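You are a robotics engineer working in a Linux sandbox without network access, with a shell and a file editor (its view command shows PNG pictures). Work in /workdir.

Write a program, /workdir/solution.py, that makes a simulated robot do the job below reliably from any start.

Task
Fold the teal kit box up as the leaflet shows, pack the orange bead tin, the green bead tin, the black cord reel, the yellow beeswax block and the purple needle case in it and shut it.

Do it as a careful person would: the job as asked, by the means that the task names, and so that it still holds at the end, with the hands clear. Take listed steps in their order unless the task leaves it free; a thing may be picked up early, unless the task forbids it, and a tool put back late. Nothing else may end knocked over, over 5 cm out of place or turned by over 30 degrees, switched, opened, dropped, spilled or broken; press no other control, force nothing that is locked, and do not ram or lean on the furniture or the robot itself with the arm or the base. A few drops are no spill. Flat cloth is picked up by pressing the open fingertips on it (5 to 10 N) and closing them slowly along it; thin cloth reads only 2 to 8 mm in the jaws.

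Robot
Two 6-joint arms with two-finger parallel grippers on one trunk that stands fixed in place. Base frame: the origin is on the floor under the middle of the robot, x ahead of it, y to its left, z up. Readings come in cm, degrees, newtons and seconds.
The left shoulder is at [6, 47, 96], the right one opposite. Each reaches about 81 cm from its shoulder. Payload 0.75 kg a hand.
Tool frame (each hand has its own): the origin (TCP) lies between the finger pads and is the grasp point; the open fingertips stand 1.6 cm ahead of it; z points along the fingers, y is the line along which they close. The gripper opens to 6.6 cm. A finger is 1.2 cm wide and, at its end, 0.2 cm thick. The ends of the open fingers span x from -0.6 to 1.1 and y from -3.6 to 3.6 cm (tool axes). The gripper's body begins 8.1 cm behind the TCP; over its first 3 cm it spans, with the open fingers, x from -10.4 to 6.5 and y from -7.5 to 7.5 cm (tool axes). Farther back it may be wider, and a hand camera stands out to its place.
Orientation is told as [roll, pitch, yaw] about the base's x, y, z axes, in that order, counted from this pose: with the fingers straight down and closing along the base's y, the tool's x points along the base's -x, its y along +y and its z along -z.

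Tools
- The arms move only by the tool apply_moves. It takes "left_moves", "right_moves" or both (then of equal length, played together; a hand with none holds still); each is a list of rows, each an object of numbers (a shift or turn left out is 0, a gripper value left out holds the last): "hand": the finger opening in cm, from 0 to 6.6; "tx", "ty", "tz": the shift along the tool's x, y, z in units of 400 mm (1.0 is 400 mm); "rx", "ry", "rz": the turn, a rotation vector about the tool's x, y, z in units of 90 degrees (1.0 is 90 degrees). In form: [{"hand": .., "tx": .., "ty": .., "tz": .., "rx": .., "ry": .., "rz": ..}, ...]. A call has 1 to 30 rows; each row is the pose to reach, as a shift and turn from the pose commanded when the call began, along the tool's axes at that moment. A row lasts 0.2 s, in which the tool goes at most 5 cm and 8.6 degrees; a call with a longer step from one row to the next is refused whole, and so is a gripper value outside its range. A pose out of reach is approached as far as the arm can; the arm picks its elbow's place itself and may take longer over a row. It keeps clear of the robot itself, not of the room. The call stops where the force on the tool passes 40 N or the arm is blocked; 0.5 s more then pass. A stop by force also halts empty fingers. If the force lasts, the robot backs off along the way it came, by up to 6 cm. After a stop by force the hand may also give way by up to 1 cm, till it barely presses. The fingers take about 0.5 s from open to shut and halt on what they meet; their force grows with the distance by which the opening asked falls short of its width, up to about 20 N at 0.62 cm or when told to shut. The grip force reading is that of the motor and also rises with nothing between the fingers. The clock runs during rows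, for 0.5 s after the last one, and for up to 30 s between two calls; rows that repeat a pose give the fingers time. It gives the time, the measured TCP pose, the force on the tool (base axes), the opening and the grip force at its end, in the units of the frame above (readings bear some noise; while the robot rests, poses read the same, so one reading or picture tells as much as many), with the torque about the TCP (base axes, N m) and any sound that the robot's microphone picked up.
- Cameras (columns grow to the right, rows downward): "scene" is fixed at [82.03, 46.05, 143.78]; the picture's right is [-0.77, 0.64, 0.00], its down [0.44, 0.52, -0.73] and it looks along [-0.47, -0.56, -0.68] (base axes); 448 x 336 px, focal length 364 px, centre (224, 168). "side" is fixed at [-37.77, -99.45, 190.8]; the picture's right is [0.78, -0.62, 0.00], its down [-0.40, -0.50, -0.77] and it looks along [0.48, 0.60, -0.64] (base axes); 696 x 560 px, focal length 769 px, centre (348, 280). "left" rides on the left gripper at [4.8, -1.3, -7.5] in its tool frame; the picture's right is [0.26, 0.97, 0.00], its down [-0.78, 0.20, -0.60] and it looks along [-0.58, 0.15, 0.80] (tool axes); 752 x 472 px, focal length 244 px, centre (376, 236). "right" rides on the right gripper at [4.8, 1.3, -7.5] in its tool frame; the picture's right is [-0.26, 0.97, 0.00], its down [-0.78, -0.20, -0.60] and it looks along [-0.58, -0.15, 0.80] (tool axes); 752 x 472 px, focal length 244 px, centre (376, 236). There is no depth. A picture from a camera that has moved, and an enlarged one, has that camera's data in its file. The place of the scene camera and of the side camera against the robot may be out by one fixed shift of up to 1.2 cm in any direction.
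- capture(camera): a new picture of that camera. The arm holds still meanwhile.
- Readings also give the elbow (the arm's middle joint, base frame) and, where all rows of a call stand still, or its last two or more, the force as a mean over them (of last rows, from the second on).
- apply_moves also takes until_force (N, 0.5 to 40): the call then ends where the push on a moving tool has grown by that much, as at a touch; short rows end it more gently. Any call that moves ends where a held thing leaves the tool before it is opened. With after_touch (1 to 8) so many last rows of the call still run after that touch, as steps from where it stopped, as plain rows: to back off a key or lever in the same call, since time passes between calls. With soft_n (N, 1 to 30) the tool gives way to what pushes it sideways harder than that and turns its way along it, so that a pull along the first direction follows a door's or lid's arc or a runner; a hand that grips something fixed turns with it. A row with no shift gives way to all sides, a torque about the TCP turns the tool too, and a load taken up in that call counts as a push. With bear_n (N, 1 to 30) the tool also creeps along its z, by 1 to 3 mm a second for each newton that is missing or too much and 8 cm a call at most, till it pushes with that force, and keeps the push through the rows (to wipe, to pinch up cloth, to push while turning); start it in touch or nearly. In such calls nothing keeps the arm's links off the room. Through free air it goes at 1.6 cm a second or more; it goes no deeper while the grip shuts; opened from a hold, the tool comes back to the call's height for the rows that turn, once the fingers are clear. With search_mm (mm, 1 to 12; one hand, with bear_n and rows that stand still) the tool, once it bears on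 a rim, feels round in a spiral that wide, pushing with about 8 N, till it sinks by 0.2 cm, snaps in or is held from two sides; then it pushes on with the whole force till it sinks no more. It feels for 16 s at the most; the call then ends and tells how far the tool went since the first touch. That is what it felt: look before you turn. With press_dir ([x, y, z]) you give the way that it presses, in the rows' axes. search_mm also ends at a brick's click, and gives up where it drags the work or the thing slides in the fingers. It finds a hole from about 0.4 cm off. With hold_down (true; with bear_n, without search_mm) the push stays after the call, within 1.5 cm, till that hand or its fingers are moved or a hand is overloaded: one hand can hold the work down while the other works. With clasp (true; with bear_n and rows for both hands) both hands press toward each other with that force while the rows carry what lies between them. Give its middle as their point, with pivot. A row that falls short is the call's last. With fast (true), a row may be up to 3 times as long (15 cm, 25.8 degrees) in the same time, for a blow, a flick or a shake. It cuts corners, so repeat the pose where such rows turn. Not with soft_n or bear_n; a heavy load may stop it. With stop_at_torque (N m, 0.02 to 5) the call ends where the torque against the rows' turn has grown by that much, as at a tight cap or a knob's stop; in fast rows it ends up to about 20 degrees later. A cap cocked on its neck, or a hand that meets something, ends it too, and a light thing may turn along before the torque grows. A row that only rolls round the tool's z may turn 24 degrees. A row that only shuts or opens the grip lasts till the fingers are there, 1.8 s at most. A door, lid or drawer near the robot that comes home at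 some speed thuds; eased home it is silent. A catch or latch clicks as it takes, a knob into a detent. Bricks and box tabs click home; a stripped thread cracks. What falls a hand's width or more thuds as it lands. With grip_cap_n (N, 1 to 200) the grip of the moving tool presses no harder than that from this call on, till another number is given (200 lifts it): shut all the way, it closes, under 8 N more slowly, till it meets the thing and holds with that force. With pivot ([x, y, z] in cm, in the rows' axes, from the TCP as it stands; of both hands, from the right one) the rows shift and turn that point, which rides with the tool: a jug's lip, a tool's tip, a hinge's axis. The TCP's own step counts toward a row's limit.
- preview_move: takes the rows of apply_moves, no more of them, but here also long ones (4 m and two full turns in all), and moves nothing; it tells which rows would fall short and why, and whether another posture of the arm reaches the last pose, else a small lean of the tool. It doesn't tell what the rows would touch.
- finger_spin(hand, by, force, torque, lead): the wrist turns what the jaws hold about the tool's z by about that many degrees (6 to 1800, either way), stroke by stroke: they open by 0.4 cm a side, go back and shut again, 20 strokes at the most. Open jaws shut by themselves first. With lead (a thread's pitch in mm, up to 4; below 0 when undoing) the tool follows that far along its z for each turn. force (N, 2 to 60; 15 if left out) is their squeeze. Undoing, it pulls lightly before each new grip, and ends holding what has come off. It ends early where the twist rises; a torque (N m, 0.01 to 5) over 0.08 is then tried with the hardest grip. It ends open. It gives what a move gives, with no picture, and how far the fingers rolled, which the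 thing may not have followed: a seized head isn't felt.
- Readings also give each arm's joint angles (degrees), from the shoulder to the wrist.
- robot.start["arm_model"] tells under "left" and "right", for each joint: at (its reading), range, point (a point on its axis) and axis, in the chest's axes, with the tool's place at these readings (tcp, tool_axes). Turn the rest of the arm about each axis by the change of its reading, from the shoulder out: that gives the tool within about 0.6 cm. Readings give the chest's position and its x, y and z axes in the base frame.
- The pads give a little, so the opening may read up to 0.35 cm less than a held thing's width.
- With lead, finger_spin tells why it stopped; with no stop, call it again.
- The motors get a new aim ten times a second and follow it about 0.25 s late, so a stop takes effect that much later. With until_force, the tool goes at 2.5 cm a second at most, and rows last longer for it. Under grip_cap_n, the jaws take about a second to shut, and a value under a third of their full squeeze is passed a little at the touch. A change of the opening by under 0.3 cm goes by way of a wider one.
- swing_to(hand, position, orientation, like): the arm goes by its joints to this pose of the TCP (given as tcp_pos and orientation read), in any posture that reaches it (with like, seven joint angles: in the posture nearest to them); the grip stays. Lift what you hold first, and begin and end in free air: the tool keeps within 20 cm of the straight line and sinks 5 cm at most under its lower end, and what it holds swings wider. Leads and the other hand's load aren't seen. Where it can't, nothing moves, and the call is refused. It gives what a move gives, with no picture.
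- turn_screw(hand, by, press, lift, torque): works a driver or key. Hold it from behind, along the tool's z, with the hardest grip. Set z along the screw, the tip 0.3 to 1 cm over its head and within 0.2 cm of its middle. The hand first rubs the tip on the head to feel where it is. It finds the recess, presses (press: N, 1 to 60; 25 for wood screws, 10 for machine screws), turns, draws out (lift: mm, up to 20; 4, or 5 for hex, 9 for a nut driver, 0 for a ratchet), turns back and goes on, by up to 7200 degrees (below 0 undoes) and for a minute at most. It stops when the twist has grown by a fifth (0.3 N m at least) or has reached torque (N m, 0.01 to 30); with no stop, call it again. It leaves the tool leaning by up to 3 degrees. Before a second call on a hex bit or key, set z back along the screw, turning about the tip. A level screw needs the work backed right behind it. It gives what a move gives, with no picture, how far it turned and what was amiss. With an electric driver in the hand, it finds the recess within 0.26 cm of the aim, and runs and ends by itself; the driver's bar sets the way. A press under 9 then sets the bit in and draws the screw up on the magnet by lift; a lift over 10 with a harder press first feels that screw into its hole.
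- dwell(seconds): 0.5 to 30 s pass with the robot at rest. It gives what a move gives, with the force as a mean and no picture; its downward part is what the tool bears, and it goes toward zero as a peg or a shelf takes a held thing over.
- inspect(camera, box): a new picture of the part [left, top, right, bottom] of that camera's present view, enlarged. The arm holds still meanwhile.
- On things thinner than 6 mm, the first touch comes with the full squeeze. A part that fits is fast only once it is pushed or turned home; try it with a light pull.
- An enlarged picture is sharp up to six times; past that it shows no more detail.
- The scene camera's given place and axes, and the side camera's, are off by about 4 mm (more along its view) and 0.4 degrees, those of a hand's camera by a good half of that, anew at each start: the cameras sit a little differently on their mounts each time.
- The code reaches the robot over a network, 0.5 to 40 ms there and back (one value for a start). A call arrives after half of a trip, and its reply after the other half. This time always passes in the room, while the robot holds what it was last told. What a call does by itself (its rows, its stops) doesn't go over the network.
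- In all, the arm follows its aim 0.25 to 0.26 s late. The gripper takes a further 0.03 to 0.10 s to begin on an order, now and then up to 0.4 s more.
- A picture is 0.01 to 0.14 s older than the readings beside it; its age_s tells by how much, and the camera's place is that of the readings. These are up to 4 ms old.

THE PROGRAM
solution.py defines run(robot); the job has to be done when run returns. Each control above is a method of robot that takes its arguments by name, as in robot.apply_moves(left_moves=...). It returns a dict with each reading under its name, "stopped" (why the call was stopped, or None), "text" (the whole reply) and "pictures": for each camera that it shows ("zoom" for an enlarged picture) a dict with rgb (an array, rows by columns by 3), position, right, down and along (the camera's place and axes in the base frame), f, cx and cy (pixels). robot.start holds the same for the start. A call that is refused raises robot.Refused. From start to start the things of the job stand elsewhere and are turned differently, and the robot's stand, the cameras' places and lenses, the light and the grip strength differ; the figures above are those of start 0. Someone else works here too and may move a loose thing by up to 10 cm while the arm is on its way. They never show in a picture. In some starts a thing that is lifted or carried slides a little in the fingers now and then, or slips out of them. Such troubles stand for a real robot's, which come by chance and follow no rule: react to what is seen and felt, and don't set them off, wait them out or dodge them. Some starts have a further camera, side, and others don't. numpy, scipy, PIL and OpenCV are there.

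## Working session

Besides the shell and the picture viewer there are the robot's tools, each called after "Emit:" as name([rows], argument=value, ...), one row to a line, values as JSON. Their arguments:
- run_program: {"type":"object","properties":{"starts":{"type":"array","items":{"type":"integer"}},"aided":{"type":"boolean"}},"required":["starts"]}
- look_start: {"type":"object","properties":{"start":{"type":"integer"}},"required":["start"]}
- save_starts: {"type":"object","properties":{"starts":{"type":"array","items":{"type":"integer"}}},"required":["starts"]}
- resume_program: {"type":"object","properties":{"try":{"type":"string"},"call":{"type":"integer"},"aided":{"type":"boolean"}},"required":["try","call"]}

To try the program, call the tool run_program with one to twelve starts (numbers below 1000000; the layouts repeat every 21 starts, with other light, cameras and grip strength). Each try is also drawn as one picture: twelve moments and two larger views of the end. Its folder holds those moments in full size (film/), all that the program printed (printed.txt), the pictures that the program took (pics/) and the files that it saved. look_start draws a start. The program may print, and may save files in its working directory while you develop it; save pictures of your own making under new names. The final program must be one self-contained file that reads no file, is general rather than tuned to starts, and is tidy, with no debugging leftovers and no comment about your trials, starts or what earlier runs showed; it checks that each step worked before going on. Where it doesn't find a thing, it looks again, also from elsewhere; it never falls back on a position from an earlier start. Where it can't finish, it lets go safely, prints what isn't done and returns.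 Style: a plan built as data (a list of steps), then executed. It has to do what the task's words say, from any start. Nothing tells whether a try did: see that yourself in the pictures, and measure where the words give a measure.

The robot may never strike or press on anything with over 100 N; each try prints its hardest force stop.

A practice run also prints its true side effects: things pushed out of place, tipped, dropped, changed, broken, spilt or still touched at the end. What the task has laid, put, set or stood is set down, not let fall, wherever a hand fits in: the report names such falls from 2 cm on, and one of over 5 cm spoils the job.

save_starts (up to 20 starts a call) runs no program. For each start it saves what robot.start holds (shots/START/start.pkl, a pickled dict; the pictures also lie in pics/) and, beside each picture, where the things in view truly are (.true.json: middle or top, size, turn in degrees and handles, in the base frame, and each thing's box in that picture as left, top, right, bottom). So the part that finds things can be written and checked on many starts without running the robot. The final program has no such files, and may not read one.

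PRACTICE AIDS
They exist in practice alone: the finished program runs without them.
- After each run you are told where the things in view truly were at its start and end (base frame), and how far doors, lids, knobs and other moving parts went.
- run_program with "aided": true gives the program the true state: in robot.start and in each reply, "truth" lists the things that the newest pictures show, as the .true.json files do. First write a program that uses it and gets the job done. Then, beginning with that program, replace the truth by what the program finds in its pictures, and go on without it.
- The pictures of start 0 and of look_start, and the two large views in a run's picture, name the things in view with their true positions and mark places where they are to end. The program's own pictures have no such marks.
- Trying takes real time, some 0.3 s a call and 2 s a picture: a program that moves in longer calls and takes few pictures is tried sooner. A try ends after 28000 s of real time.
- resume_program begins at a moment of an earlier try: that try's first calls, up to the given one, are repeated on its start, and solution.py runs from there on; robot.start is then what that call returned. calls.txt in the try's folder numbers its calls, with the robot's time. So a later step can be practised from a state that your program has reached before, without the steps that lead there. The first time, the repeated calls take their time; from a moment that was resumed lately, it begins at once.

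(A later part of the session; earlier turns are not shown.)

Emit:
run_program(starts=[82,20,75,80,84,85,86,87,88,89,90,91], aided=true)

```text
start 82: the program ran to its end; ended at 1400 s after 799 calls; force stops 2, the hardest at 47 N; side effects: none; picture: runs/107_start82/film.png
truly, at the start (base frame, cm): teal kit box middle [53.3, 17.4, 74.1], turned 3.0 degrees; orange bead tin middle [40.4, -2.3, 75.0], turned -172.0 degrees; teal kit box inside top [53.3, 17.6, 74.3], turned 3.0 degrees; green bead tin middle [50.9, -15.4, 75.0], turned 52.0 degrees; black cord reel middle [31.3, -6.4, 75.1], turned 82.0 degrees; yellow beeswax block middle [32.2, -16.3, 74.9], turned 10.0 degrees; purple needle case middle [54.1, -6.1, 74.8], turned -168.0 degrees; teal kit box left side middle [42.5, 16.8, 74.1], turned to 0.0 degrees (shut 90.0, open 0.0); teal kit box left back ear middle [42.0, 25.3, 74.1], turned to 0.0 degrees (shut 90.0, open 0.0); teal kit box left front ear middle [43.0, 8.0, 74.1], turned to -0.0 degrees (shut 90.0, open 0.0); teal kit box left lid wing middle [42.5, 33.7, 74.1], turned to 0.0 degrees (shut 90.0, open 0.0); teal kit box back wall middle [52.8, 26.0, 74.1], turned to 0.0 degrees (shut 90.0, open 0.0); teal kit box front wall middle [53.8, 8.9, 74.1], turned to -0.0 degrees (shut 90.0, open 0.0); teal kit box lid middle [52.3, 34.0, 74.1], turned to 0.0 degrees (shut 90.0, open 0.0); teal kit box wall top middle [54.0, 6.4, 74.1], turned to 0.0 degrees (shut 90.0, open 0.0); teal kit box inner wall middle [54.1, 3.9, 74.1], turned to 0.0 degrees (shut 90.0, open 0.0)
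truly, at the end (base frame, cm): teal kit box middle [32.9, 12.6, 74.1], turned -7.0 degrees; orange bead tin middle [28.5, 15.3, 75.3], turned 163.0 degrees; teal kit box inside top [32.9, 12.7, 74.3], turned -7.0 degrees; green bead tin middle [37.1, 13.8, 75.3], turned 51.0 degrees; black cord reel middle [33.0, 15.0, 75.4], turned 88.0 degrees; yellow beeswax block middle [29.0, 11.1, 75.2], turned -6.0 degrees; purple needle case middle [35.6, 10.4, 75.1], turned -6.0 degrees; teal kit box right back ear middle [39.7, 17.9, 76.2], turned to 91.0 degrees (shut 90.0, open 0.0); teal kit box right lid wing middle [41.0, 12.2, 76.5], turned to 95.7 degrees (shut 90.0, open 0.0); teal kit box back wall middle [33.7, 19.0, 76.3], turned to 87.4 degrees (shut 90.0, open 0.0); teal kit box right side middle [41.5, 11.6, 76.3], turned to 91.2 degrees (shut 90.0, open 0.0); teal kit box lid middle [33.0, 13.3, 78.1], turned to 95.8 degrees (shut 90.0, open 0.0); teal kit box left back ear middle [27.4, 19.3, 76.3], turned to 89.7 degrees (shut 90.0, open 0.0); teal kit box right front ear middle [38.1, 5.9, 76.2], turned to 89.6 degrees (shut 90.0, open 0.0); teal kit box wall top middle [32.2, 6.5, 78.5], turned to 89.5 degrees (shut 90.0, open 0.0); teal kit box lid flap middle [32.3, 7.3, 76.1], turned to 83.7 degrees (shut 90.0, open 0.0)
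truly, parts that move: teal kit box left side turns from 90 (shut) to 0 (open) degrees: 0 at the start, 0 to 143.1 on the way, 89.8 at the end; teal kit box left back ear turns from 90 (shut) to 0 (open) degrees: 0 at the start, -20.2 to 172 on the way, 89.7 at the end; teal kit box left front ear turns from 90 (shut) to 0 (open) degrees: -0 at the start, -20.2 to 144.6 on the way, 89.5 at the end; teal kit box left lid wing turns from 90 (shut) to 0 (open) degrees: 0 at the start, 0 to 172 on the way, 99.1 at the end; teal kit box back wall turns from 90 (shut) to 0 (open) degrees: 0 at the start, -0.5 to 87.4 on the way, 87.4 at the end; teal kit box front wall turns from 90 (shut) to 0 (open) degrees: -0 at the start, -0.3 to 93.1 on the way, 89.3 at the end; teal kit box lid turns from 90 (shut) to 0 (open) degrees: 0 at the start, -0.5 to 95.8 on the way, 95.8 at the end; teal kit box wall top turns from 90 (shut) to 0 (open) degrees: 0 at the start, 0 to 114.6 on the way, 89.5 at the end
! LS26 ! LS69 ! LS76 ! LS84 ! RS28 ! RS68 ! RS69 ! RS84 ! LF80 ! ! RF79 ! LB79 ! RB78 ! WT-4 ! WT-1 ! ! WT7 ! WT21 ! WT63 ! FW29 ! IW96 ! LB103 ! RB103 ! LW38 ! LW69 ! LW100 ! RW31 ! RW68 ! RW96 ! FL32 ! FL67 ! BW37 ! yellow- ! yellow+ ! purple- ! purple+ ! orange+ ! green+ ! black+ ! LID90 | calls 799 t 1400 real 1295 cpu 39

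start 20: the program ran to its end; ended at 2095 s after 1254 calls; force stops 0; side effects: orange bead tin was let fall 4 cm into its place; picture: runs/107_start20/film.png
truly, at the start (base frame, cm): teal kit box middle [38.9, 31.7, 74.1], turned -92.0 degrees; orange bead tin middle [51.4, 0.1, 75.0], turned 150.0 degrees; teal kit box inside top [39.1, 31.7, 74.3], turned -92.0 degrees; green bead tin middle [32.5, 5.1, 75.0], turned 4.0 degrees; black cord reel middle [35.7, 14.1, 75.1], turned -58.0 degrees; yellow beeswax block middle [47.3, 9.9, 74.9], turned -82.0 degrees; purple needle case middle [43.5, 2.9, 74.8], turned 95.0 degrees; teal kit box left side middle [39.3, 42.5, 74.1], turned to 0.0 degrees (shut 90.0, open 0.0); teal kit box left front ear middle [30.5, 42.8, 74.1], turned to -0.0 degrees (shut 90.0, open 0.0); teal kit box left back ear middle [47.8, 42.1, 74.1], turned to 0.0 degrees (shut 90.0, open 0.0); teal kit box front wall middle [30.3, 32.0, 74.1], turned to -0.0 degrees (shut 90.0, open 0.0); teal kit box wall top middle [27.8, 32.1, 74.1], turned to -0.0 degrees (shut 90.0, open 0.0); teal kit box back wall middle [47.5, 31.4, 74.1], turned to -0.0 degrees (shut 90.0, open 0.0); teal kit box inner wall middle [25.4, 32.1, 74.1], turned to -0.0 degrees (shut 90.0, open 0.0); teal kit box left lid wing middle [56.1, 40.9, 74.1], turned to 0.0 degrees (shut 90.0, open 0.0); teal kit box lid middle [55.5, 31.1, 74.1], turned to -0.0 degrees (shut 90.0, open 0.0)
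truly, at the end (base frame, cm): teal kit box middle [32.4, 16.6, 74.2], turned -10.0 degrees; orange bead tin middle [38.6, 12.0, 76.1], turned 81.0 degrees; teal kit box inside top [32.4, 16.8, 74.3], turned -10.0 degrees; green bead tin middle [38.3, 17.2, 75.3], turned 63.0 degrees; black cord reel middle [33.7, 16.0, 75.4], turned -1.0 degrees; yellow beeswax block middle [29.6, 14.6, 75.2], turned -10.0 degrees; purple needle case middle [34.7, 13.2, 75.2], turned -7.0 degrees; teal kit box lid flap middle [35.0, 32.3, 87.8], turned to 60.4 degrees (shut 90.0, open 0.0); teal kit box right lid wing middle [42.3, 27.3, 82.5], turned to 95.9 degrees (shut 90.0, open 0.0); teal kit box lid middle [34.6, 29.8, 81.4], turned to 23.1 degrees (shut 90.0, open 0.0); teal kit box left lid wing middle [26.4, 30.0, 82.5], turned to 92.7 degrees (shut 90.0, open 0.0); teal kit box right back ear middle [39.4, 21.0, 76.2], turned to 103.1 degrees (shut 90.0, open 0.0); teal kit box right side middle [40.8, 15.2, 76.3], turned to 91.5 degrees (shut 90.0, open 0.0); teal kit box back wall middle [33.7, 24.7, 75.3], turned to 32.8 degrees (shut 90.0, open 0.0); teal kit box left back ear middle [27.1, 23.1, 76.3], turned to 102.8 degrees (shut 90.0, open 0.0); teal kit box wall top middle [31.4, 10.6, 78.4], turned to 95.2 degrees (shut 90.0, open 0.0)
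truly, parts that move: teal kit box left side turns from 90 (shut) to 0 (open) degrees: 0 at the start, 0 to 142.2 on the way, 89.8 at the end; teal kit box left front ear turns from 90 (shut) to 0 (open) degrees: -0 at the start, -17.8 to 142.4 on the way, 89.5 at the end; teal kit box left back ear turns from 90 (shut) to 0 (open) degrees: 0 at the start, -17.8 to 172 on the way, 102.8 at the end; teal kit box front wall turns from 90 (shut) to 0 (open) degrees: -0 at the start, -0.2 to 93.7 on the way, 89.3 at the end; teal kit box wall top turns from 90 (shut) to 0 (open) degrees: -0 at the start, -0 to 119.7 on the way, 95.2 at the end; teal kit box back wall turns from 90 (shut) to 0 (open) degrees: -0 at the start, -0.2 to 50.2 on the way, 32.8 at the end; teal kit box inner wall turns from 90 (shut) to 0 (open) degrees: -0 at the start, -4.6 to 109.6 on the way, 83.8 at the end; teal kit box left lid wing turns from 90 (shut) to 0 (open) degrees: 0 at the start, 0 to 172 on the way, 92.7 at the end
! LS22 ! LS67 ! LS78 ! LS83 ! RS24 ! RS68 ! RS75 ! RS86 ! LF80 ! RF75 ! LB76 ! RB73 ! WT13 ! WT28 ! WT60 ! ! FW1 ! FW30 ! IW96 ! LB104 ! RB104 ! LW31 ! LW68 ! LW97 ! RW34 ! RW68 ! RW99 ! FL32 ! FL68 ! BW36 ! yellow+ ! purple+ ! ! orange+ ! green+ ! black+ ! ! bent+ ! LID23 ! ! bent+ ! LID31 ! ! bent+ ! LID26 ! ! bent- ! LID24 ! ! bent+ ! LID22 TROUBLE the lid doesn't stay as it should | calls 1254 t 2095 real 2110 cpu 86

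start 75: the program ran to its end; ended at 1705 s after 982 calls; force stops 1, the hardest at 47 N; side effects: none; picture: runs/107_start75/film.png
truly, at the start (base frame, cm): teal kit box middle [44.4, 23.1, 74.1], turned 78.0 degrees; orange bead tin middle [27.3, 3.9, 75.0], turned 88.0 degrees; teal kit box inside top [44.2, 23.1, 74.3], turned 78.0 degrees; green bead tin middle [54.0, 1.7, 75.0], turned 72.0 degrees; black cord reel middle [38.1, -5.1, 75.1], turned -12.0 degrees; yellow beeswax block middle [51.2, -4.5, 74.9], turned -84.0 degrees; purple needle case middle [37.9, 1.9, 74.8], turned 83.0 degrees; teal kit box left back ear middle [33.7, 14.4, 74.1], turned to 0.0 degrees (shut 90.0, open 0.0); teal kit box left lid wing middle [25.7, 17.2, 74.1], turned to 0.0 degrees (shut 90.0, open 0.0); teal kit box left side middle [42.0, 12.5, 74.1], turned to 0.0 degrees (shut 90.0, open 0.0); teal kit box back wall middle [36.0, 24.9, 74.1], turned to -0.0 degrees (shut 90.0, open 0.0); teal kit box lid middle [28.1, 26.7, 74.1], turned to -0.0 degrees (shut 90.0, open 0.0); teal kit box right back ear middle [38.4, 35.5, 74.1], turned to 0.0 degrees (shut 90.0, open 0.0); teal kit box left front ear middle [50.6, 10.7, 74.1], turned to -0.0 degrees (shut 90.0, open 0.0); teal kit box right lid wing middle [29.9, 36.3, 74.1], turned to 0.0 degrees (shut 90.0, open 0.0); teal kit box lid flap middle [20.7, 28.3, 74.1], turned to -0.0 degrees (shut 90.0, open 0.0)
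truly, at the end (base frame, cm): teal kit box middle [33.9, 12.3, 74.2], turned -14.0 degrees; orange bead tin middle [29.5, 14.4, 75.3], turned 139.0 degrees; teal kit box inside top [33.9, 12.4, 74.3], turned -14.0 degrees; green bead tin middle [38.4, 14.2, 75.3], turned 16.0 degrees; black cord reel middle [34.1, 14.8, 75.4], turned -3.0 degrees; yellow beeswax block middle [30.0, 10.9, 75.2], turned 170.0 degrees; purple needle case middle [35.8, 9.7, 75.2], turned -14.0 degrees; teal kit box right back ear middle [41.4, 16.7, 76.3], turned to 89.4 degrees (shut 90.0, open 0.0); teal kit box back wall middle [35.5, 18.6, 76.3], turned to 87.3 degrees (shut 90.0, open 0.0); teal kit box right lid wing middle [41.7, 10.8, 76.5], turned to 99.1 degrees (shut 90.0, open 0.0); teal kit box lid middle [34.0, 13.0, 78.1], turned to 95.8 degrees (shut 90.0, open 0.0); teal kit box right side middle [42.2, 10.2, 76.3], turned to 90.6 degrees (shut 90.0, open 0.0); teal kit box left back ear middle [29.3, 19.7, 76.3], turned to 89.4 degrees (shut 90.0, open 0.0); teal kit box wall top middle [32.4, 6.4, 78.4], turned to 95.1 degrees (shut 90.0, open 0.0); teal kit box right front ear middle [38.1, 4.9, 76.3], turned to 89.6 degrees (shut 90.0, open 0.0); teal kit box lid flap middle [32.6, 7.2, 76.1], turned to 83.6 degrees (shut 90.0, open 0.0)
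truly, parts that move: teal kit box left back ear turns from 90 (shut) to 0 (open) degrees: 0 at the start, -10.1 to 172 on the way, 89.4 at the end; teal kit box left lid wing turns from 90 (shut) to 0 (open) degrees: 0 at the start, 0 to 172 on the way, 98.7 at the end; teal kit box left side turns from 90 (shut) to 0 (open) degrees: 0 at the start, 0 to 138.6 on the way, 89.8 at the end; teal kit box back wall turns from 90 (shut) to 0 (open) degrees: -0 at the start, -0.4 to 87.3 on the way, 87.3 at the end; teal kit box lid turns from 90 (shut) to 0 (open) degrees: -0 at the start, -0.6 to 95.9 on the way, 95.8 at the end; teal kit box right back ear turns from 90 (shut) to 0 (open) degrees: 0 at the start, -19.8 to 172 on the way, 89.4 at the end; teal kit box left front ear turns from 90 (shut) to 0 (open) degrees: -0 at the start, -10.1 to 138.7 on the way, 89.5 at the end; teal kit box right lid wing turns from 90 (shut) to 0 (open) degrees: 0 at the start, 0 to 172 on the way, 99.1 at the end
! LS16 ! LS37 ! LS68 ! LS78 ! LS81 ! RS24 ! RS68 ! RS81 ! LF79 ! RF76 ! LB75 ! RB78 ! WT11 ! WT27 ! WT64 ! FW31 ! ! IW5 ! IW42 ! IW43 ! IW51 ! IW96 ! LB103 ! RB103 ! ! LW3 ! LW35 ! LW68 ! LW99 ! RW34 ! RW69 ! RW101 ! FL27 ! FL69 ! BW34 ! yellow+ ! purple+ ! orange+ ! green+ ! black+ ! LID91 | calls 982 t 1704 real 1675 cpu 58

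start 80: the program ran to its end; ended at 1365 s after 831 calls; force stops 0; side effects: none; picture: runs/107_start80/film.png
truly, at the start (base frame, cm): teal kit box middle [36.7, 18.8, 74.1], turned -72.0 degrees; orange bead tin middle [35.0, 0.7, 75.0], turned -65.0 degrees; teal kit box inside top [36.8, 18.9, 74.3], turned -72.0 degrees; green bead tin middle [55.7, 1.9, 75.0], turned 150.0 degrees; black cord reel middle [38.3, -9.6, 75.1], turned 60.0 degrees; yellow beeswax block middle [28.9, -7.3, 74.9], turned 60.0 degrees; purple needle case middle [48.2, -5.2, 74.8], turned 25.0 degrees; teal kit box left back ear middle [41.5, 31.7, 74.1], turned to 0.0 degrees (shut 90.0, open 0.0); teal kit box back wall middle [44.9, 21.4, 74.1], turned to -0.0 degrees (shut 90.0, open 0.0); teal kit box left side middle [33.4, 29.1, 74.1], turned to 0.0 degrees (shut 90.0, open 0.0); teal kit box left lid wing middle [49.8, 33.3, 74.1], turned to 0.0 degrees (shut 90.0, open 0.0); teal kit box lid middle [52.5, 23.9, 74.1], turned to -0.0 degrees (shut 90.0, open 0.0); teal kit box right front ear middle [31.6, 5.9, 74.1], turned to -0.0 degrees (shut 90.0, open 0.0); teal kit box left front ear middle [25.0, 26.4, 74.1], turned to -0.0 degrees (shut 90.0, open 0.0); teal kit box lid flap middle [59.8, 26.2, 74.1], turned to 0.0 degrees (shut 90.0, open 0.0); teal kit box front wall middle [28.5, 16.2, 74.1], turned to -0.0 degrees (shut 90.0, open 0.0)
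truly, at the end (base frame, cm): teal kit box middle [32.7, 13.5, 74.2], turned -12.0 degrees; orange bead tin middle [28.6, 16.9, 75.3], turned -27.0 degrees; teal kit box inside top [32.7, 13.6, 74.3], turned -12.0 degrees; green bead tin middle [37.0, 14.1, 75.3], turned -90.0 degrees; black cord reel middle [32.8, 16.0, 75.4], turned 110.0 degrees; yellow beeswax block middle [28.6, 12.5, 75.2], turned -13.0 degrees; purple needle case middle [35.1, 11.1, 75.2], turned -12.0 degrees; teal kit box right back ear middle [40.0, 18.0, 76.3], turned to 93.9 degrees (shut 90.0, open 0.0); teal kit box back wall middle [34.0, 19.8, 76.3], turned to 87.8 degrees (shut 90.0, open 0.0); teal kit box right lid wing middle [40.6, 12.3, 76.6], turned to 98.0 degrees (shut 90.0, open 0.0); teal kit box lid middle [32.8, 14.1, 78.2], turned to 95.0 degrees (shut 90.0, open 0.0); teal kit box right side middle [41.2, 11.7, 76.3], turned to 90.0 degrees (shut 90.0, open 0.0); teal kit box left back ear middle [27.8, 20.5, 76.3], turned to 93.9 degrees (shut 90.0, open 0.0); teal kit box wall top middle [31.5, 7.5, 78.4], turned to 95.1 degrees (shut 90.0, open 0.0); teal kit box right front ear middle [37.3, 6.3, 76.3], turned to 89.5 degrees (shut 90.0, open 0.0); teal kit box lid flap middle [31.6, 8.3, 76.1], turned to 84.6 degrees (shut 90.0, open 0.0)
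truly, parts that move: teal kit box left back ear turns from 90 (shut) to 0 (open) degrees: 0 at the start, -42.8 to 172 on the way, 93.9 at the end; teal kit box back wall turns from 90 (shut) to 0 (open) degrees: -0 at the start, -0.3 to 87.8 on the way, 87.8 at the end; teal kit box left side turns from 90 (shut) to 0 (open) degrees: 0 at the start, 0 to 150.2 on the way, 89.8 at the end; teal kit box left lid wing turns from 90 (shut) to 0 (open) degrees: 0 at the start, 0 to 172 on the way, 99 at the end; teal kit box lid turns from 90 (shut) to 0 (open) degrees: -0 at the start, -0.5 to 95 on the way, 95 at the end; teal kit box right front ear turns from 90 (shut) to 0 (open) degrees: -0 at the start, -21.2 to 138.7 on the way, 89.5 at the end; teal kit box left front ear turns from 90 (shut) to 0 (open) degrees: -0 at the start, -42.9 to 141.7 on the way, 89.5 at the end; teal kit box lid flap turns from 90 (shut) to 0 (open) degrees: 0 at the start, 0 to 143.1 on the way, 84.6 at the end
! LS23 ! LS66 ! LS85 ! RS21 ! RS68 ! RS81 ! LF79 ! RF76 ! LB77 ! RB81 ! WT-2 ! WT-3 ! WT8 ! WT21 ! WT40 ! WT70 ! FW31 ! IW96 ! LB103 ! RB104 ! LW39 ! LW68 ! LW91 ! RW39 ! RW68 ! RW98 ! FL39 ! FL66 ! BW40 ! ! yellow- ! yellow- ! yellow+ ! purple- ! purple+ ! orange+ ! green+ ! black+ ! LID99 | calls 831 t 1365 real 1200 cpu 40

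start 84: the program ran to its end; ended at 1410 s after 857 calls; force stops 2, the hardest at 44 N; side effects: none; picture: runs/107_start84/film.png
truly, at the start (base frame, cm): teal kit box middle [37.9, 0.2, 74.1], turned 14.0 degrees; orange bead tin middle [43.3, -22.2, 75.0], turned -88.0 degrees; teal kit box inside top [37.8, 0.3, 74.3], turned 14.0 degrees; green bead tin middle [33.0, -22.5, 75.0], turned 96.0 degrees; black cord reel middle [53.1, -14.1, 75.1], turned 121.0 degrees; yellow beeswax block middle [50.8, -20.9, 74.9], turned -136.0 degrees; purple needle case middle [59.8, -14.3, 74.8], turned 33.0 degrees; teal kit box back wall middle [35.8, 8.5, 74.1], turned to -0.0 degrees (shut 90.0, open 0.0); teal kit box lid middle [33.8, 16.3, 74.1], turned to -0.0 degrees (shut 90.0, open 0.0); teal kit box left back ear middle [25.3, 5.7, 74.1], turned to 0.0 degrees (shut 90.0, open 0.0); teal kit box left side middle [27.4, -2.5, 74.1], turned to 0.0 degrees (shut 90.0, open 0.0); teal kit box right back ear middle [46.2, 11.1, 74.1], turned to 0.0 degrees (shut 90.0, open 0.0); teal kit box left lid wing middle [24.2, 14.1, 74.1], turned to 0.0 degrees (shut 90.0, open 0.0); teal kit box right side middle [48.4, 2.8, 74.1], turned to 0.0 degrees (shut 90.0, open 0.0); teal kit box right lid wing middle [43.2, 19.0, 74.1], turned to 0.0 degrees (shut 90.0, open 0.0); teal kit box front wall middle [40.0, -8.1, 74.1], turned to -0.0 degrees (shut 90.0, open 0.0)
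truly, at the end (base frame, cm): teal kit box middle [31.9, 12.4, 74.1], turned -7.0 degrees; orange bead tin middle [27.4, 15.0, 75.3], turned -83.0 degrees; teal kit box inside top [31.9, 12.5, 74.3], turned -7.0 degrees; green bead tin middle [35.7, 13.3, 75.3], turned 103.0 degrees; black cord reel middle [31.9, 14.5, 75.4], turned 112.0 degrees; yellow beeswax block middle [27.7, 11.0, 75.2], turned 171.0 degrees; purple needle case middle [34.2, 9.8, 75.1], turned -9.0 degrees; teal kit box right back ear middle [38.8, 17.6, 76.3], turned to 92.3 degrees (shut 90.0, open 0.0); teal kit box right lid wing middle [39.9, 11.9, 76.5], turned to 98.0 degrees (shut 90.0, open 0.0); teal kit box back wall middle [32.7, 18.8, 76.3], turned to 87.6 degrees (shut 90.0, open 0.0); teal kit box right side middle [40.5, 11.3, 76.3], turned to 90.4 degrees (shut 90.0, open 0.0); teal kit box lid middle [32.0, 13.1, 78.1], turned to 95.6 degrees (shut 90.0, open 0.0); teal kit box left back ear middle [26.4, 19.1, 76.3], turned to 92.1 degrees (shut 90.0, open 0.0); teal kit box right front ear middle [37.0, 5.6, 76.3], turned to 89.5 degrees (shut 90.0, open 0.0); teal kit box wall top middle [31.2, 6.3, 78.5], turned to 86.9 degrees (shut 90.0, open 0.0); teal kit box lid flap middle [31.3, 7.1, 76.1], turned to 84.0 degrees (shut 90.0, open 0.0)
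truly, parts that move: teal kit box back wall turns from 90 (shut) to 0 (open) degrees: -0 at the start, -0.3 to 87.6 on the way, 87.6 at the end; teal kit box lid turns from 90 (shut) to 0 (open) degrees: -0 at the start, -0.3 to 95.6 on the way, 95.6 at the end; teal kit box left back ear turns from 90 (shut) to 0 (open) degrees: 0 at the start, -15.1 to 172 on the way, 92.1 at the end; teal kit box left side turns from 90 (shut) to 0 (open) degrees: 0 at the start, 0 to 141.1 on the way, 89.8 at the end; teal kit box right back ear turns from 90 (shut) to 0 (open) degrees: 0 at the start, -16.7 to 172 on the way, 92.3 at the end; teal kit box left lid wing turns from 90 (shut) to 0 (open) degrees: 0 at the start, 0 to 172 on the way, 98.7 at the end; teal kit box right side turns from 90 (shut) to 0 (open) degrees: 0 at the start, 0 to 141.6 on the way, 90.4 at the end; teal kit box right lid wing turns from 90 (shut) to 0 (open) degrees: 0 at the start, 0 to 172 on the way, 98 at the end
! LS13 ! LS33 ! LS69 ! LS79 ! LS83 ! RS22 ! RS68 ! RS67 ! RS81 ! LF79 ! ! RF80 ! LB80 ! ! RB79 ! WT-3 ! WT-3 ! WT-0 ! WT9 ! WT25 ! WT58 ! FW32 ! IW96 ! LB103 ! RB104 ! LW35 ! LW69 ! LW100 ! RW35 ! RW67 ! RW98 ! FL33 ! FL67 ! BW39 ! yellow- ! yellow+ ! purple- ! purple+ ! orange- ! orange+ ! green+ ! black- ! black+ ! LID90 | calls 857 t 1410 real 1232 cpu 39

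start 85: the program ran to its end; ended at 1333 s after 825 calls; force stops 0; side effects: none; picture: runs/107_start85/film.png
truly, at the start (base frame, cm): teal kit box middle [31.9, 10.4, 74.1], turned -104.0 degrees; orange bead tin middle [30.4, -9.5, 75.0], turned -111.0 degrees; teal kit box inside top [32.1, 10.3, 74.3], turned -104.0 degrees; green bead tin middle [55.3, -7.1, 75.0], turned -37.0 degrees; black cord reel middle [32.1, -19.2, 75.1], turned 147.0 degrees; yellow beeswax block middle [44.5, -14.8, 74.9], turned 66.0 degrees; purple needle case middle [53.3, -18.5, 74.8], turned -16.0 degrees; teal kit box right back ear middle [37.7, -2.1, 74.1], turned to 0.0 degrees (shut 90.0, open 0.0); teal kit box right lid wing middle [46.1, -3.1, 74.1], turned to 0.0 degrees (shut 90.0, open 0.0); teal kit box right side middle [29.4, -0.2, 74.1], turned to 0.0 degrees (shut 90.0, open 0.0); teal kit box front wall middle [23.6, 12.4, 74.1], turned to -0.0 degrees (shut 90.0, open 0.0); teal kit box wall top middle [21.2, 12.9, 74.1], turned to -0.0 degrees (shut 90.0, open 0.0); teal kit box inner wall middle [18.8, 13.5, 74.1], turned to -0.0 degrees (shut 90.0, open 0.0); teal kit box right front ear middle [20.9, 1.9, 74.1], turned to -0.0 degrees (shut 90.0, open 0.0); teal kit box left front ear middle [25.9, 22.9, 74.1], turned to -0.0 degrees (shut 90.0, open 0.0); teal kit box left side middle [34.5, 20.9, 74.1], turned to 0.0 degrees (shut 90.0, open 0.0)
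truly, at the end (base frame, cm): teal kit box middle [34.7, 16.6, 74.1], turned 0.0 degrees; orange bead tin middle [30.5, 18.1, 75.3], turned -118.0 degrees; teal kit box inside top [34.7, 16.7, 74.3], turned 0.0 degrees; green bead tin middle [39.0, 17.4, 75.3], turned -20.0 degrees; black cord reel middle [34.8, 18.4, 75.4], turned 101.0 degrees; yellow beeswax block middle [31.0, 14.4, 75.2], turned 179.0 degrees; purple needle case middle [37.5, 14.0, 75.1], turned -1.0 degrees; teal kit box lid middle [34.7, 17.3, 78.2], turned to 94.9 degrees (shut 90.0, open 0.0); teal kit box left back ear middle [28.5, 22.7, 76.3], turned to 89.3 degrees (shut 90.0, open 0.0); teal kit box back wall middle [34.7, 23.1, 76.3], turned to 87.3 degrees (shut 90.0, open 0.0); teal kit box left lid wing middle [26.7, 17.1, 76.6], turned to 98.9 degrees (shut 90.0, open 0.0); teal kit box left side middle [26.0, 16.6, 76.3], turned to 89.5 degrees (shut 90.0, open 0.0); teal kit box wall top middle [34.6, 10.5, 78.4], turned to 92.4 degrees (shut 90.0, open 0.0); teal kit box right back ear middle [41.0, 22.6, 76.3], turned to 89.3 degrees (shut 90.0, open 0.0); teal kit box left front ear middle [28.7, 10.5, 76.3], turned to 89.5 degrees (shut 90.0, open 0.0); teal kit box lid flap middle [34.6, 11.3, 76.3], turned to 84.6 degrees (shut 90.0, open 0.0)
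truly, parts that move: teal kit box right back ear turns from 90 (shut) to 0 (open) degrees: 0 at the start, -15.5 to 172 on the way, 89.3 at the end; teal kit box right lid wing turns from 90 (shut) to 0 (open) degrees: 0 at the start, 0 to 172 on the way, 98.4 at the end; teal kit box right side turns from 90 (shut) to 0 (open) degrees: 0 at the start, 0 to 141.3 on the way, 89.5 at the end; teal kit box front wall turns from 90 (shut) to 0 (open) degrees: -0 at the start, -0.3 to 93.5 on the way, 89.3 at the end; teal kit box wall top turns from 90 (shut) to 0 (open) degrees: -0 at the start, -0 to 121 on the way, 92.4 at the end; teal kit box inner wall turns from 90 (shut) to 0 (open) degrees: -0 at the start, -5.4 to 109.1 on the way, 86.6 at the end; teal kit box right front ear turns from 90 (shut) to 0 (open) degrees: -0 at the start, -15.6 to 144.3 on the way, 89.5 at the end; teal kit box left front ear turns from 90 (shut) to 0 (open) degrees: -0 at the start, -27.2 to 139.8 on the way, 89.5 at the end
! LS23 ! LS68 ! LS81 ! RS16 ! RS30 ! RS68 ! RS77 ! RS82 ! LF78 ! RF80 ! LB79 ! RB80 ! WT14 ! WT26 ! WT43 ! WT62 ! FW36 ! IW96 ! LB102 ! RB103 ! LW27 ! LW68 ! LW100 ! RW30 ! RW68 ! RW98 ! FL20 ! FL68 ! BW39 ! yellow- ! yellow+ ! purple- ! purple+ ! orange+ ! green+ ! black- ! black+ ! LID92 | calls 825 t 1333 real 1168 cpu 39

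start 86: the program ran to its end; ended at 1336 s after 784 calls; force stops 3, the hardest at 51 N; side effects: none; picture: runs/107_start86/film.png
truly, at the start (base frame, cm): teal kit box middle [54.6, 20.0, 74.1], turned -4.0 degrees; orange bead tin middle [29.2, 11.8, 75.0], turned -96.0 degrees; teal kit box inside top [54.6, 20.1, 74.3], turned -4.0 degrees; green bead tin middle [53.6, -4.0, 75.0], turned -1.0 degrees; black cord reel middle [39.8, 2.6, 75.1], turned -77.0 degrees; yellow beeswax block middle [33.5, -2.6, 74.9], turned 101.0 degrees; purple needle case middle [43.0, -4.3, 74.8], turned 33.0 degrees; teal kit box left side middle [43.8, 20.7, 74.1], turned to 0.0 degrees (shut 90.0, open 0.0); teal kit box left back ear middle [44.4, 29.2, 74.1], turned to 0.0 degrees (shut 90.0, open 0.0); teal kit box left front ear middle [43.2, 11.9, 74.1], turned to -0.0 degrees (shut 90.0, open 0.0); teal kit box left lid wing middle [46.0, 37.5, 74.1], turned to 0.0 degrees (shut 90.0, open 0.0); teal kit box back wall middle [55.1, 28.5, 74.1], turned to -0.0 degrees (shut 90.0, open 0.0); teal kit box lid middle [55.7, 36.5, 74.1], turned to 0.0 degrees (shut 90.0, open 0.0); teal kit box front wall middle [54.0, 11.4, 74.1], turned to -0.0 degrees (shut 90.0, open 0.0); teal kit box wall top middle [53.8, 8.9, 74.1], turned to 0.0 degrees (shut 90.0, open 0.0); teal kit box inner wall middle [53.6, 6.5, 74.1], turned to 0.0 degrees (shut 90.0, open 0.0)
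truly, at the end (base frame, cm): teal kit box middle [36.7, 21.8, 74.1], turned -45.0 degrees; orange bead tin middle [34.7, 26.8, 75.3], turned -106.0 degrees; teal kit box inside top [36.8, 21.9, 74.3], turned -45.0 degrees; green bead tin middle [40.1, 19.8, 75.3], turned 82.0 degrees; black cord reel middle [38.4, 23.7, 75.4], turned -127.0 degrees; yellow beeswax block middle [32.5, 23.3, 75.2], turned 135.0 degrees; purple needle case middle [37.3, 18.4, 75.1], turned 133.0 degrees; teal kit box back wall middle [41.3, 26.4, 76.3], turned to 88.3 degrees (shut 90.0, open 0.0); teal kit box right back ear middle [45.2, 21.4, 76.3], turned to 97.3 degrees (shut 90.0, open 0.0); teal kit box lid middle [37.1, 22.3, 78.1], turned to 94.9 degrees (shut 90.0, open 0.0); teal kit box left back ear middle [36.4, 30.3, 76.3], turned to 97.3 degrees (shut 90.0, open 0.0); teal kit box right lid wing middle [42.6, 16.4, 76.5], turned to 96.7 degrees (shut 90.0, open 0.0); teal kit box right side middle [42.8, 15.7, 76.3], turned to 90.1 degrees (shut 90.0, open 0.0); teal kit box left lid wing middle [31.4, 27.8, 76.5], turned to 98.9 degrees (shut 90.0, open 0.0); teal kit box left side middle [30.6, 28.0, 76.3], turned to 90.1 degrees (shut 90.0, open 0.0); teal kit box wall top middle [32.4, 17.5, 78.4], turned to 95.0 degrees (shut 90.0, open 0.0)
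truly, parts that move: teal kit box left side turns from 90 (shut) to 0 (open) degrees: 0 at the start, -0.2 to 149.2 on the way, 90.1 at the end; teal kit box left back ear turns from 90 (shut) to 0 (open) degrees: 0 at the start, -38.6 to 172 on the way, 97.3 at the end; teal kit box left front ear turns from 90 (shut) to 0 (open) degrees: -0 at the start, -38.7 to 141.1 on the way, 89.5 at the end; teal kit box left lid wing turns from 90 (shut) to 0 (open) degrees: 0 at the start, 0 to 172 on the way, 98.9 at the end; teal kit box back wall turns from 90 (shut) to 0 (open) degrees: -0 at the start, -0.7 to 88.3 on the way, 88.3 at the end; teal kit box lid turns from 90 (shut) to 0 (open) degrees: 0 at the start, -0.7 to 94.9 on the way, 94.9 at the end; teal kit box front wall turns from 90 (shut) to 0 (open) degrees: -0 at the start, -0.1 to 92.9 on the way, 89.3 at the end; teal kit box wall top turns from 90 (shut) to 0 (open) degrees: 0 at the start, 0 to 120 on the way, 95 at the end
! ! LS-1 ! LS29 ! LS68 ! LS86 ! RS28 ! RS68 ! RS83 ! LF78 ! RF78 ! LB74 ! ! RB76 ! WT11 ! WT29 ! WT63 ! FW30 ! IW96 ! LB103 ! RB105 ! LW37 ! LW69 ! LW100 ! RW53 ! RW68 ! RW97 ! ! FL-1 ! FL37 ! FL68 ! BW37 ! yellow+ ! purple- ! purple+ ! orange+ ! green+ ! black+ ! LID90 | calls 784 t 1336 real 1160 cpu 40

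start 87: the program ran to its end; ended at 1454 s after 830 calls; force stops 0; side effects: none; picture: runs/107_start87/film.png
truly, at the start (base frame, cm): teal kit box middle [35.6, 11.0, 74.1], turned -89.0 degrees; orange bead tin middle [34.8, -16.9, 75.0], turned -17.0 degrees; teal kit box inside top [35.8, 11.0, 74.3], turned -89.0 degrees; green bead tin middle [42.7, -15.4, 75.0], turned -104.0 degrees; black cord reel middle [27.5, -23.8, 75.1], turned -6.0 degrees; yellow beeswax block middle [47.7, -5.3, 74.9], turned -157.0 degrees; purple needle case middle [58.3, -11.0, 74.8], turned -4.0 degrees; teal kit box front wall middle [27.1, 10.8, 74.1], turned to -0.0 degrees (shut 90.0, open 0.0); teal kit box wall top middle [24.6, 10.8, 74.1], turned to -0.0 degrees (shut 90.0, open 0.0); teal kit box back wall middle [44.2, 11.2, 74.1], turned to -0.0 degrees (shut 90.0, open 0.0); teal kit box left side middle [35.4, 21.8, 74.1], turned to 0.0 degrees (shut 90.0, open 0.0); teal kit box right side middle [35.8, 0.2, 74.1], turned to 0.0 degrees (shut 90.0, open 0.0); teal kit box inner wall middle [22.1, 10.7, 74.1], turned to 0.0 degrees (shut 90.0, open 0.0); teal kit box left front ear middle [26.6, 21.6, 74.1], turned to -0.0 degrees (shut 90.0, open 0.0); teal kit box right front ear middle [27.1, 0.0, 74.1], turned to -0.0 degrees (shut 90.0, open 0.0); teal kit box left back ear middle [43.9, 22.0, 74.1], turned to 0.0 degrees (shut 90.0, open 0.0)
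truly, at the end (base frame, cm): teal kit box middle [33.5, 15.6, 74.1], turned -1.0 degrees; orange bead tin middle [28.8, 16.8, 75.3], turned -14.0 degrees; teal kit box inside top [33.5, 15.8, 74.3], turned -1.0 degrees; green bead tin middle [38.1, 17.2, 75.3], turned -68.0 degrees; black cord reel middle [33.2, 18.2, 75.4], turned -105.0 degrees; yellow beeswax block middle [29.6, 13.5, 75.2], turned 1.0 degrees; purple needle case middle [36.7, 13.7, 75.1], turned 179.0 degrees; teal kit box right back ear middle [39.8, 21.3, 76.2], turned to 94.6 degrees (shut 90.0, open 0.0); teal kit box right lid wing middle [41.5, 15.9, 76.5], turned to 97.9 degrees (shut 90.0, open 0.0); teal kit box back wall middle [33.6, 22.1, 76.3], turned to 87.9 degrees (shut 90.0, open 0.0); teal kit box right side middle [42.1, 15.4, 76.3], turned to 90.9 degrees (shut 90.0, open 0.0); teal kit box lid middle [33.5, 16.2, 78.1], turned to 95.3 degrees (shut 90.0, open 0.0); teal kit box left back ear middle [27.4, 21.6, 76.3], turned to 94.0 degrees (shut 90.0, open 0.0); teal kit box right front ear middle [39.3, 9.4, 76.3], turned to 89.6 degrees (shut 90.0, open 0.0); teal kit box wall top middle [33.4, 9.5, 78.4], turned to 94.7 degrees (shut 90.0, open 0.0); red warp roller middle [47.6, 44.0, 77.0], turned -90.0 degrees
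truly, parts that move: teal kit box front wall turns from 90 (shut) to 0 (open) degrees: -0 at the start, -0.4 to 92.7 on the way, 89.4 at the end; teal kit box wall top turns from 90 (shut) to 0 (open) degrees: -0 at the start, -0 to 120.6 on the way, 94.7 at the end; teal kit box back wall turns from 90 (shut) to 0 (open) degrees: -0 at the start, -0.6 to 87.9 on the way, 87.9 at the end; teal kit box left side turns from 90 (shut) to 0 (open) degrees: 0 at the start, 0 to 151.1 on the way, 90 at the end; teal kit box right side turns from 90 (shut) to 0 (open) degrees: 0 at the start, 0 to 149.3 on the way, 90.9 at the end; teal kit box inner wall turns from 90 (shut) to 0 (open) degrees: 0 at the start, -4.9 to 108.9 on the way, 84.3 at the end; teal kit box left front ear turns from 90 (shut) to 0 (open) degrees: -0 at the start, -46.4 to 141 on the way, 89.5 at the end; teal kit box right front ear turns from 90 (shut) to 0 (open) degrees: -0 at the start, -40.2 to 140.8 on the way, 89.6 at the end
! LS32 ! LS68 ! LS86 ! RS28 ! RS68 ! RS79 ! RS89 ! LF78 ! RF88 ! LB79 ! RB81 ! WT-5 ! WT-4 ! WT-3 ! WT6 ! WT20 ! WT23 ! WT36 ! WT60 ! FW30 ! IW96 ! LB103 ! RB105 ! LW57 ! LW100 ! RW53 ! RW69 ! RW98 ! FL42 ! FL69 ! BW33 ! yellow+ ! purple+ ! orange+ ! green+ ! black- ! ! black- ! black+ ! LID107 | calls 830 t 1454 real 1301 cpu 38

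start 88: the program ran to its end; ended at 1347 s after 801 calls; force stops 1, the hardest at 50 N; side effects: none; picture: runs/107_start88/film.png
truly, at the start (base frame, cm): teal kit box middle [38.5, 36.5, 74.1], turned -134.0 degrees; orange bead tin middle [29.8, 1.4, 75.0], turned 157.0 degrees; teal kit box inside top [38.7, 36.4, 74.3], turned -134.0 degrees; green bead tin middle [28.3, 9.5, 75.0], turned -92.0 degrees; black cord reel middle [48.3, -4.1, 75.1], turned -46.0 degrees; yellow beeswax block middle [39.0, 2.6, 74.9], turned 6.0 degrees; purple needle case middle [55.3, -0.4, 74.8], turned -23.0 degrees; teal kit box back wall middle [44.7, 30.6, 74.1], turned to -0.0 degrees (shut 90.0, open 0.0); teal kit box right side middle [31.0, 28.8, 74.1], turned to 0.0 degrees (shut 90.0, open 0.0); teal kit box front wall middle [32.4, 42.5, 74.1], turned to -0.0 degrees (shut 90.0, open 0.0); teal kit box right back ear middle [37.1, 22.9, 74.1], turned to 0.0 degrees (shut 90.0, open 0.0); teal kit box wall top middle [30.6, 44.2, 74.1], turned to -0.0 degrees (shut 90.0, open 0.0); teal kit box left side middle [46.1, 44.3, 74.1], turned to 0.0 degrees (shut 90.0, open 0.0); teal kit box right front ear middle [24.7, 34.9, 74.1], turned to -0.0 degrees (shut 90.0, open 0.0); teal kit box left back ear middle [52.1, 38.3, 74.1], turned to 0.0 degrees (shut 90.0, open 0.0); teal kit box inner wall middle [28.8, 45.9, 74.1], turned to -0.0 degrees (shut 90.0, open 0.0)
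truly, at the end (base frame, cm): teal kit box middle [32.4, 15.5, 74.1], turned -10.0 degrees; orange bead tin middle [28.0, 18.1, 75.3], turned 162.0 degrees; teal kit box inside top [32.4, 15.7, 74.3], turned -10.0 degrees; green bead tin middle [37.1, 16.6, 75.3], turned -80.0 degrees; black cord reel middle [32.6, 17.7, 75.4], turned -8.0 degrees; yellow beeswax block middle [28.2, 14.1, 75.2], turned 171.0 degrees; purple needle case middle [34.7, 12.9, 75.1], turned -9.0 degrees; teal kit box right back ear middle [39.4, 20.4, 76.2], turned to 91.5 degrees (shut 90.0, open 0.0); teal kit box back wall middle [33.4, 21.9, 76.3], turned to 87.4 degrees (shut 90.0, open 0.0); teal kit box right lid wing middle [40.3, 14.7, 76.6], turned to 98.7 degrees (shut 90.0, open 0.0); teal kit box lid middle [32.5, 16.2, 78.2], turned to 94.9 degrees (shut 90.0, open 0.0); teal kit box right side middle [40.8, 14.1, 76.3], turned to 91.6 degrees (shut 90.0, open 0.0); teal kit box left back ear middle [27.2, 22.5, 76.3], turned to 90.0 degrees (shut 90.0, open 0.0); teal kit box wall top middle [31.3, 9.5, 78.4], turned to 91.8 degrees (shut 90.0, open 0.0); teal kit box right front ear middle [37.1, 8.5, 76.2], turned to 89.6 degrees (shut 90.0, open 0.0); teal kit box lid flap middle [31.5, 10.3, 76.3], turned to 84.7 degrees (shut 90.0, open 0.0)
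truly, parts that move: teal kit box back wall turns from 90 (shut) to 0 (open) degrees: -0 at the start, -0.5 to 87.4 on the way, 87.4 at the end; teal kit box right side turns from 90 (shut) to 0 (open) degrees: 0 at the start, 0 to 145.1 on the way, 91.6 at the end; teal kit box front wall turns from 90 (shut) to 0 (open) degrees: -0 at the start, -0.4 to 97.6 on the way, 89.3 at the end; teal kit box right back ear turns from 90 (shut) to 0 (open) degrees: 0 at the start, -25.2 to 172 on the way, 91.5 at the end; teal kit box wall top turns from 90 (shut) to 0 (open) degrees: -0 at the start, -0 to 116.8 on the way, 91.8 at the end; teal kit box left side turns from 90 (shut) to 0 (open) degrees: 0 at the start, 0 to 144.7 on the way, 89.5 at the end; teal kit box right front ear turns from 90 (shut) to 0 (open) degrees: -0 at the start, -25.2 to 142.2 on the way, 89.6 at the end; teal kit box left back ear turns from 90 (shut) to 0 (open) degrees: 0 at the start, -24 to 172 on the way, 90 at the end
! RS29 ! RS67 ! RS83 ! LS30 ! LS68 ! LS82 ! LF74 ! RF79 ! LB76 ! RB81 ! WT-2 ! WT-4 ! WT6 ! WT21 ! WT43 ! WT58 ! FW33 ! IW96 ! LB104 ! RB105 ! LW40 ! LW68 ! LW100 ! RW40 ! RW69 ! RW100 ! ! FL1 ! FL39 ! FL68 ! BW37 ! yellow+ ! purple+ ! orange+ ! green+ ! black+ ! LID91 | calls 801 t 1347 real 1221 cpu 36

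start 89: the program ran to its end; ended at 1392 s after 845 calls; force stops 1, the hardest at 44 N; side effects: none; picture: runs/107_start89/film.png
truly, at the start (base frame, cm): teal kit box middle [32.5, 8.8, 74.1], turned -62.0 degrees; orange bead tin middle [37.0, -17.2, 75.0], turned -82.0 degrees; teal kit box inside top [32.7, 8.9, 74.3], turned -62.0 degrees; green bead tin middle [37.1, -9.6, 75.0], turned 110.0 degrees; black cord reel middle [29.6, -15.2, 75.1], turned -127.0 degrees; yellow beeswax block middle [43.7, -10.1, 74.9], turned -125.0 degrees; purple needle case middle [52.0, -6.6, 74.8], turned 171.0 degrees; teal kit box back wall middle [40.1, 12.9, 74.1], turned to -0.0 degrees (shut 90.0, open 0.0); teal kit box right side middle [37.7, -0.7, 74.1], turned to 0.0 degrees (shut 90.0, open 0.0); teal kit box front wall middle [25.0, 4.7, 74.1], turned to -0.0 degrees (shut 90.0, open 0.0); teal kit box right back ear middle [45.2, 3.4, 74.1], turned to 0.0 degrees (shut 90.0, open 0.0); teal kit box left side middle [27.4, 18.3, 74.1], turned to 0.0 degrees (shut 90.0, open 0.0); teal kit box wall top middle [22.8, 3.5, 74.1], turned to -0.0 degrees (shut 90.0, open 0.0); teal kit box left back ear middle [34.9, 22.3, 74.1], turned to 0.0 degrees (shut 90.0, open 0.0); teal kit box right front ear middle [30.0, -4.9, 74.1], turned to -0.0 degrees (shut 90.0, open 0.0); teal kit box inner wall middle [20.7, 2.4, 74.1], turned to -0.0 degrees (shut 90.0, open 0.0)
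truly, at the end (base frame, cm): teal kit box middle [38.2, 16.3, 74.1], turned -10.0 degrees; orange bead tin middle [34.1, 17.2, 75.3], turned 64.0 degrees; teal kit box inside top [38.2, 16.5, 74.3], turned -10.0 degrees; green bead tin middle [42.8, 18.4, 75.3], turned 85.0 degrees; black cord reel middle [37.9, 18.9, 75.4], turned 125.0 degrees; yellow beeswax block middle [34.1, 13.6, 75.2], turned 171.0 degrees; purple needle case middle [40.8, 13.4, 75.1], turned 171.0 degrees; teal kit box back wall middle [39.3, 22.7, 76.3], turned to 87.4 degrees (shut 90.0, open 0.0); teal kit box lid middle [38.3, 17.0, 78.1], turned to 95.8 degrees (shut 90.0, open 0.0); teal kit box left back ear middle [33.1, 23.3, 76.3], turned to 90.1 degrees (shut 90.0, open 0.0); teal kit box right back ear middle [45.3, 21.1, 76.2], turned to 91.6 degrees (shut 90.0, open 0.0); teal kit box right lid wing middle [46.1, 15.4, 76.5], turned to 97.3 degrees (shut 90.0, open 0.0); teal kit box left lid wing middle [30.4, 18.2, 76.5], turned to 98.7 degrees (shut 90.0, open 0.0); teal kit box right side middle [46.6, 14.8, 76.3], turned to 91.5 degrees (shut 90.0, open 0.0); teal kit box left side middle [29.6, 17.8, 76.3], turned to 89.8 degrees (shut 90.0, open 0.0); teal kit box wall top middle [37.1, 10.3, 78.5], turned to 86.7 degrees (shut 90.0, open 0.0)
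truly, parts that move: teal kit box back wall turns from 90 (shut) to 0 (open) degrees: -0 at the start, -0.3 to 87.4 on the way, 87.4 at the end; teal kit box right side turns from 90 (shut) to 0 (open) degrees: 0 at the start, 0 to 149.3 on the way, 91.5 at the end; teal kit box front wall turns from 90 (shut) to 0 (open) degrees: -0 at the start, -1 to 93.1 on the way, 89.3 at the end; teal kit box right back ear turns from 90 (shut) to 0 (open) degrees: 0 at the start, -40.1 to 172 on the way, 91.6 at the end; teal kit box left side turns from 90 (shut) to 0 (open) degrees: 0 at the start, -0.1 to 146.8 on the way, 89.8 at the end; teal kit box wall top turns from 90 (shut) to 0 (open) degrees: -0 at the start, -0 to 119 on the way, 86.7 at the end; teal kit box left back ear turns from 90 (shut) to 0 (open) degrees: 0 at the start, -28.1 to 172 on the way, 90.1 at the end; teal kit box right front ear turns from 90 (shut) to 0 (open) degrees: -0 at the start, -40.2 to 136.9 on the way, 89.6 at the end
! ! LS-1 ! LS28 ! LS66 ! LS83 ! RS29 ! RS69 ! RS79 ! RS89 ! LF80 ! RF75 ! LB82 ! RB81 ! WT-4 ! WT-5 ! ! WT-4 ! WT13 ! WT23 ! WT25 ! WT36 ! WT56 ! FW27 ! IW96 ! LB104 ! RB104 ! LW40 ! LW68 ! LW100 ! RW51 ! RW68 ! RW87 ! FL53 ! FL67 ! BW31 ! yellow- ! yellow+ ! purple- ! purple+ ! orange+ ! green+ ! black+ ! LID92 | calls 845 t 1392 real 1283 cpu 41

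start 90: the program ran to its end; ended at 1589 s after 942 calls; force stops 0; side effects: none; picture: runs/107_start90/film.png
truly, at the start (base frame, cm): teal kit box middle [31.4, 16.9, 74.1], turned -77.0 degrees; orange bead tin middle [27.1, -2.8, 75.0], turned 76.0 degrees; teal kit box inside top [31.6, 17.0, 74.3], turned -77.0 degrees; green bead tin middle [58.4, -7.3, 75.0], turned -67.0 degrees; black cord reel middle [35.0, -1.8, 75.1], turned 0.0 degrees; yellow beeswax block middle [49.3, 0.8, 74.9], turned -68.0 degrees; purple needle case middle [49.7, -5.7, 74.8], turned -168.0 degrees; teal kit box left back ear middle [37.2, 29.4, 74.1], turned to 0.0 degrees (shut 90.0, open 0.0); teal kit box back wall middle [39.7, 18.9, 74.1], turned to -0.0 degrees (shut 90.0, open 0.0); teal kit box left lid wing middle [45.6, 30.3, 74.1], turned to 0.0 degrees (shut 90.0, open 0.0); teal kit box lid middle [47.6, 20.7, 74.1], turned to -0.0 degrees (shut 90.0, open 0.0); teal kit box left side middle [28.9, 27.4, 74.1], turned to 0.0 degrees (shut 90.0, open 0.0); teal kit box lid flap middle [55.0, 22.5, 74.1], turned to 0.0 degrees (shut 90.0, open 0.0); teal kit box right back ear middle [42.2, 8.4, 74.1], turned to 0.0 degrees (shut 90.0, open 0.0); teal kit box right lid wing middle [50.1, 11.3, 74.1], turned to 0.0 degrees (shut 90.0, open 0.0); teal kit box right side middle [33.9, 6.4, 74.1], turned to 0.0 degrees (shut 90.0, open 0.0)
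truly, at the end (base frame, cm): teal kit box middle [37.9, 15.8, 74.1], turned -11.0 degrees; orange bead tin middle [33.9, 18.6, 75.3], turned -96.0 degrees; teal kit box inside top [37.9, 16.0, 74.3], turned -11.0 degrees; green bead tin middle [41.9, 16.5, 75.3], turned -32.0 degrees; black cord reel middle [38.0, 18.3, 75.4], turned -16.0 degrees; yellow beeswax block middle [33.8, 14.3, 75.2], turned -12.0 degrees; purple needle case middle [40.6, 13.0, 75.1], turned 169.0 degrees; teal kit box back wall middle [39.1, 22.2, 76.3], turned to 87.3 degrees (shut 90.0, open 0.0); teal kit box lid middle [38.0, 16.5, 78.2], turned to 94.9 degrees (shut 90.0, open 0.0); teal kit box left back ear middle [32.9, 23.0, 76.3], turned to 89.8 degrees (shut 90.0, open 0.0); teal kit box right back ear middle [45.0, 20.6, 76.2], turned to 90.9 degrees (shut 90.0, open 0.0); teal kit box left lid wing middle [30.1, 17.8, 76.6], turned to 99.2 degrees (shut 90.0, open 0.0); teal kit box right lid wing middle [45.8, 14.8, 76.6], turned to 96.3 degrees (shut 90.0, open 0.0); teal kit box left side middle [29.3, 17.5, 76.3], turned to 89.6 degrees (shut 90.0, open 0.0); teal kit box right side middle [46.3, 14.2, 76.3], turned to 91.2 degrees (shut 90.0, open 0.0); teal kit box wall top middle [36.7, 9.8, 78.4], turned to 93.5 degrees (shut 90.0, open 0.0)
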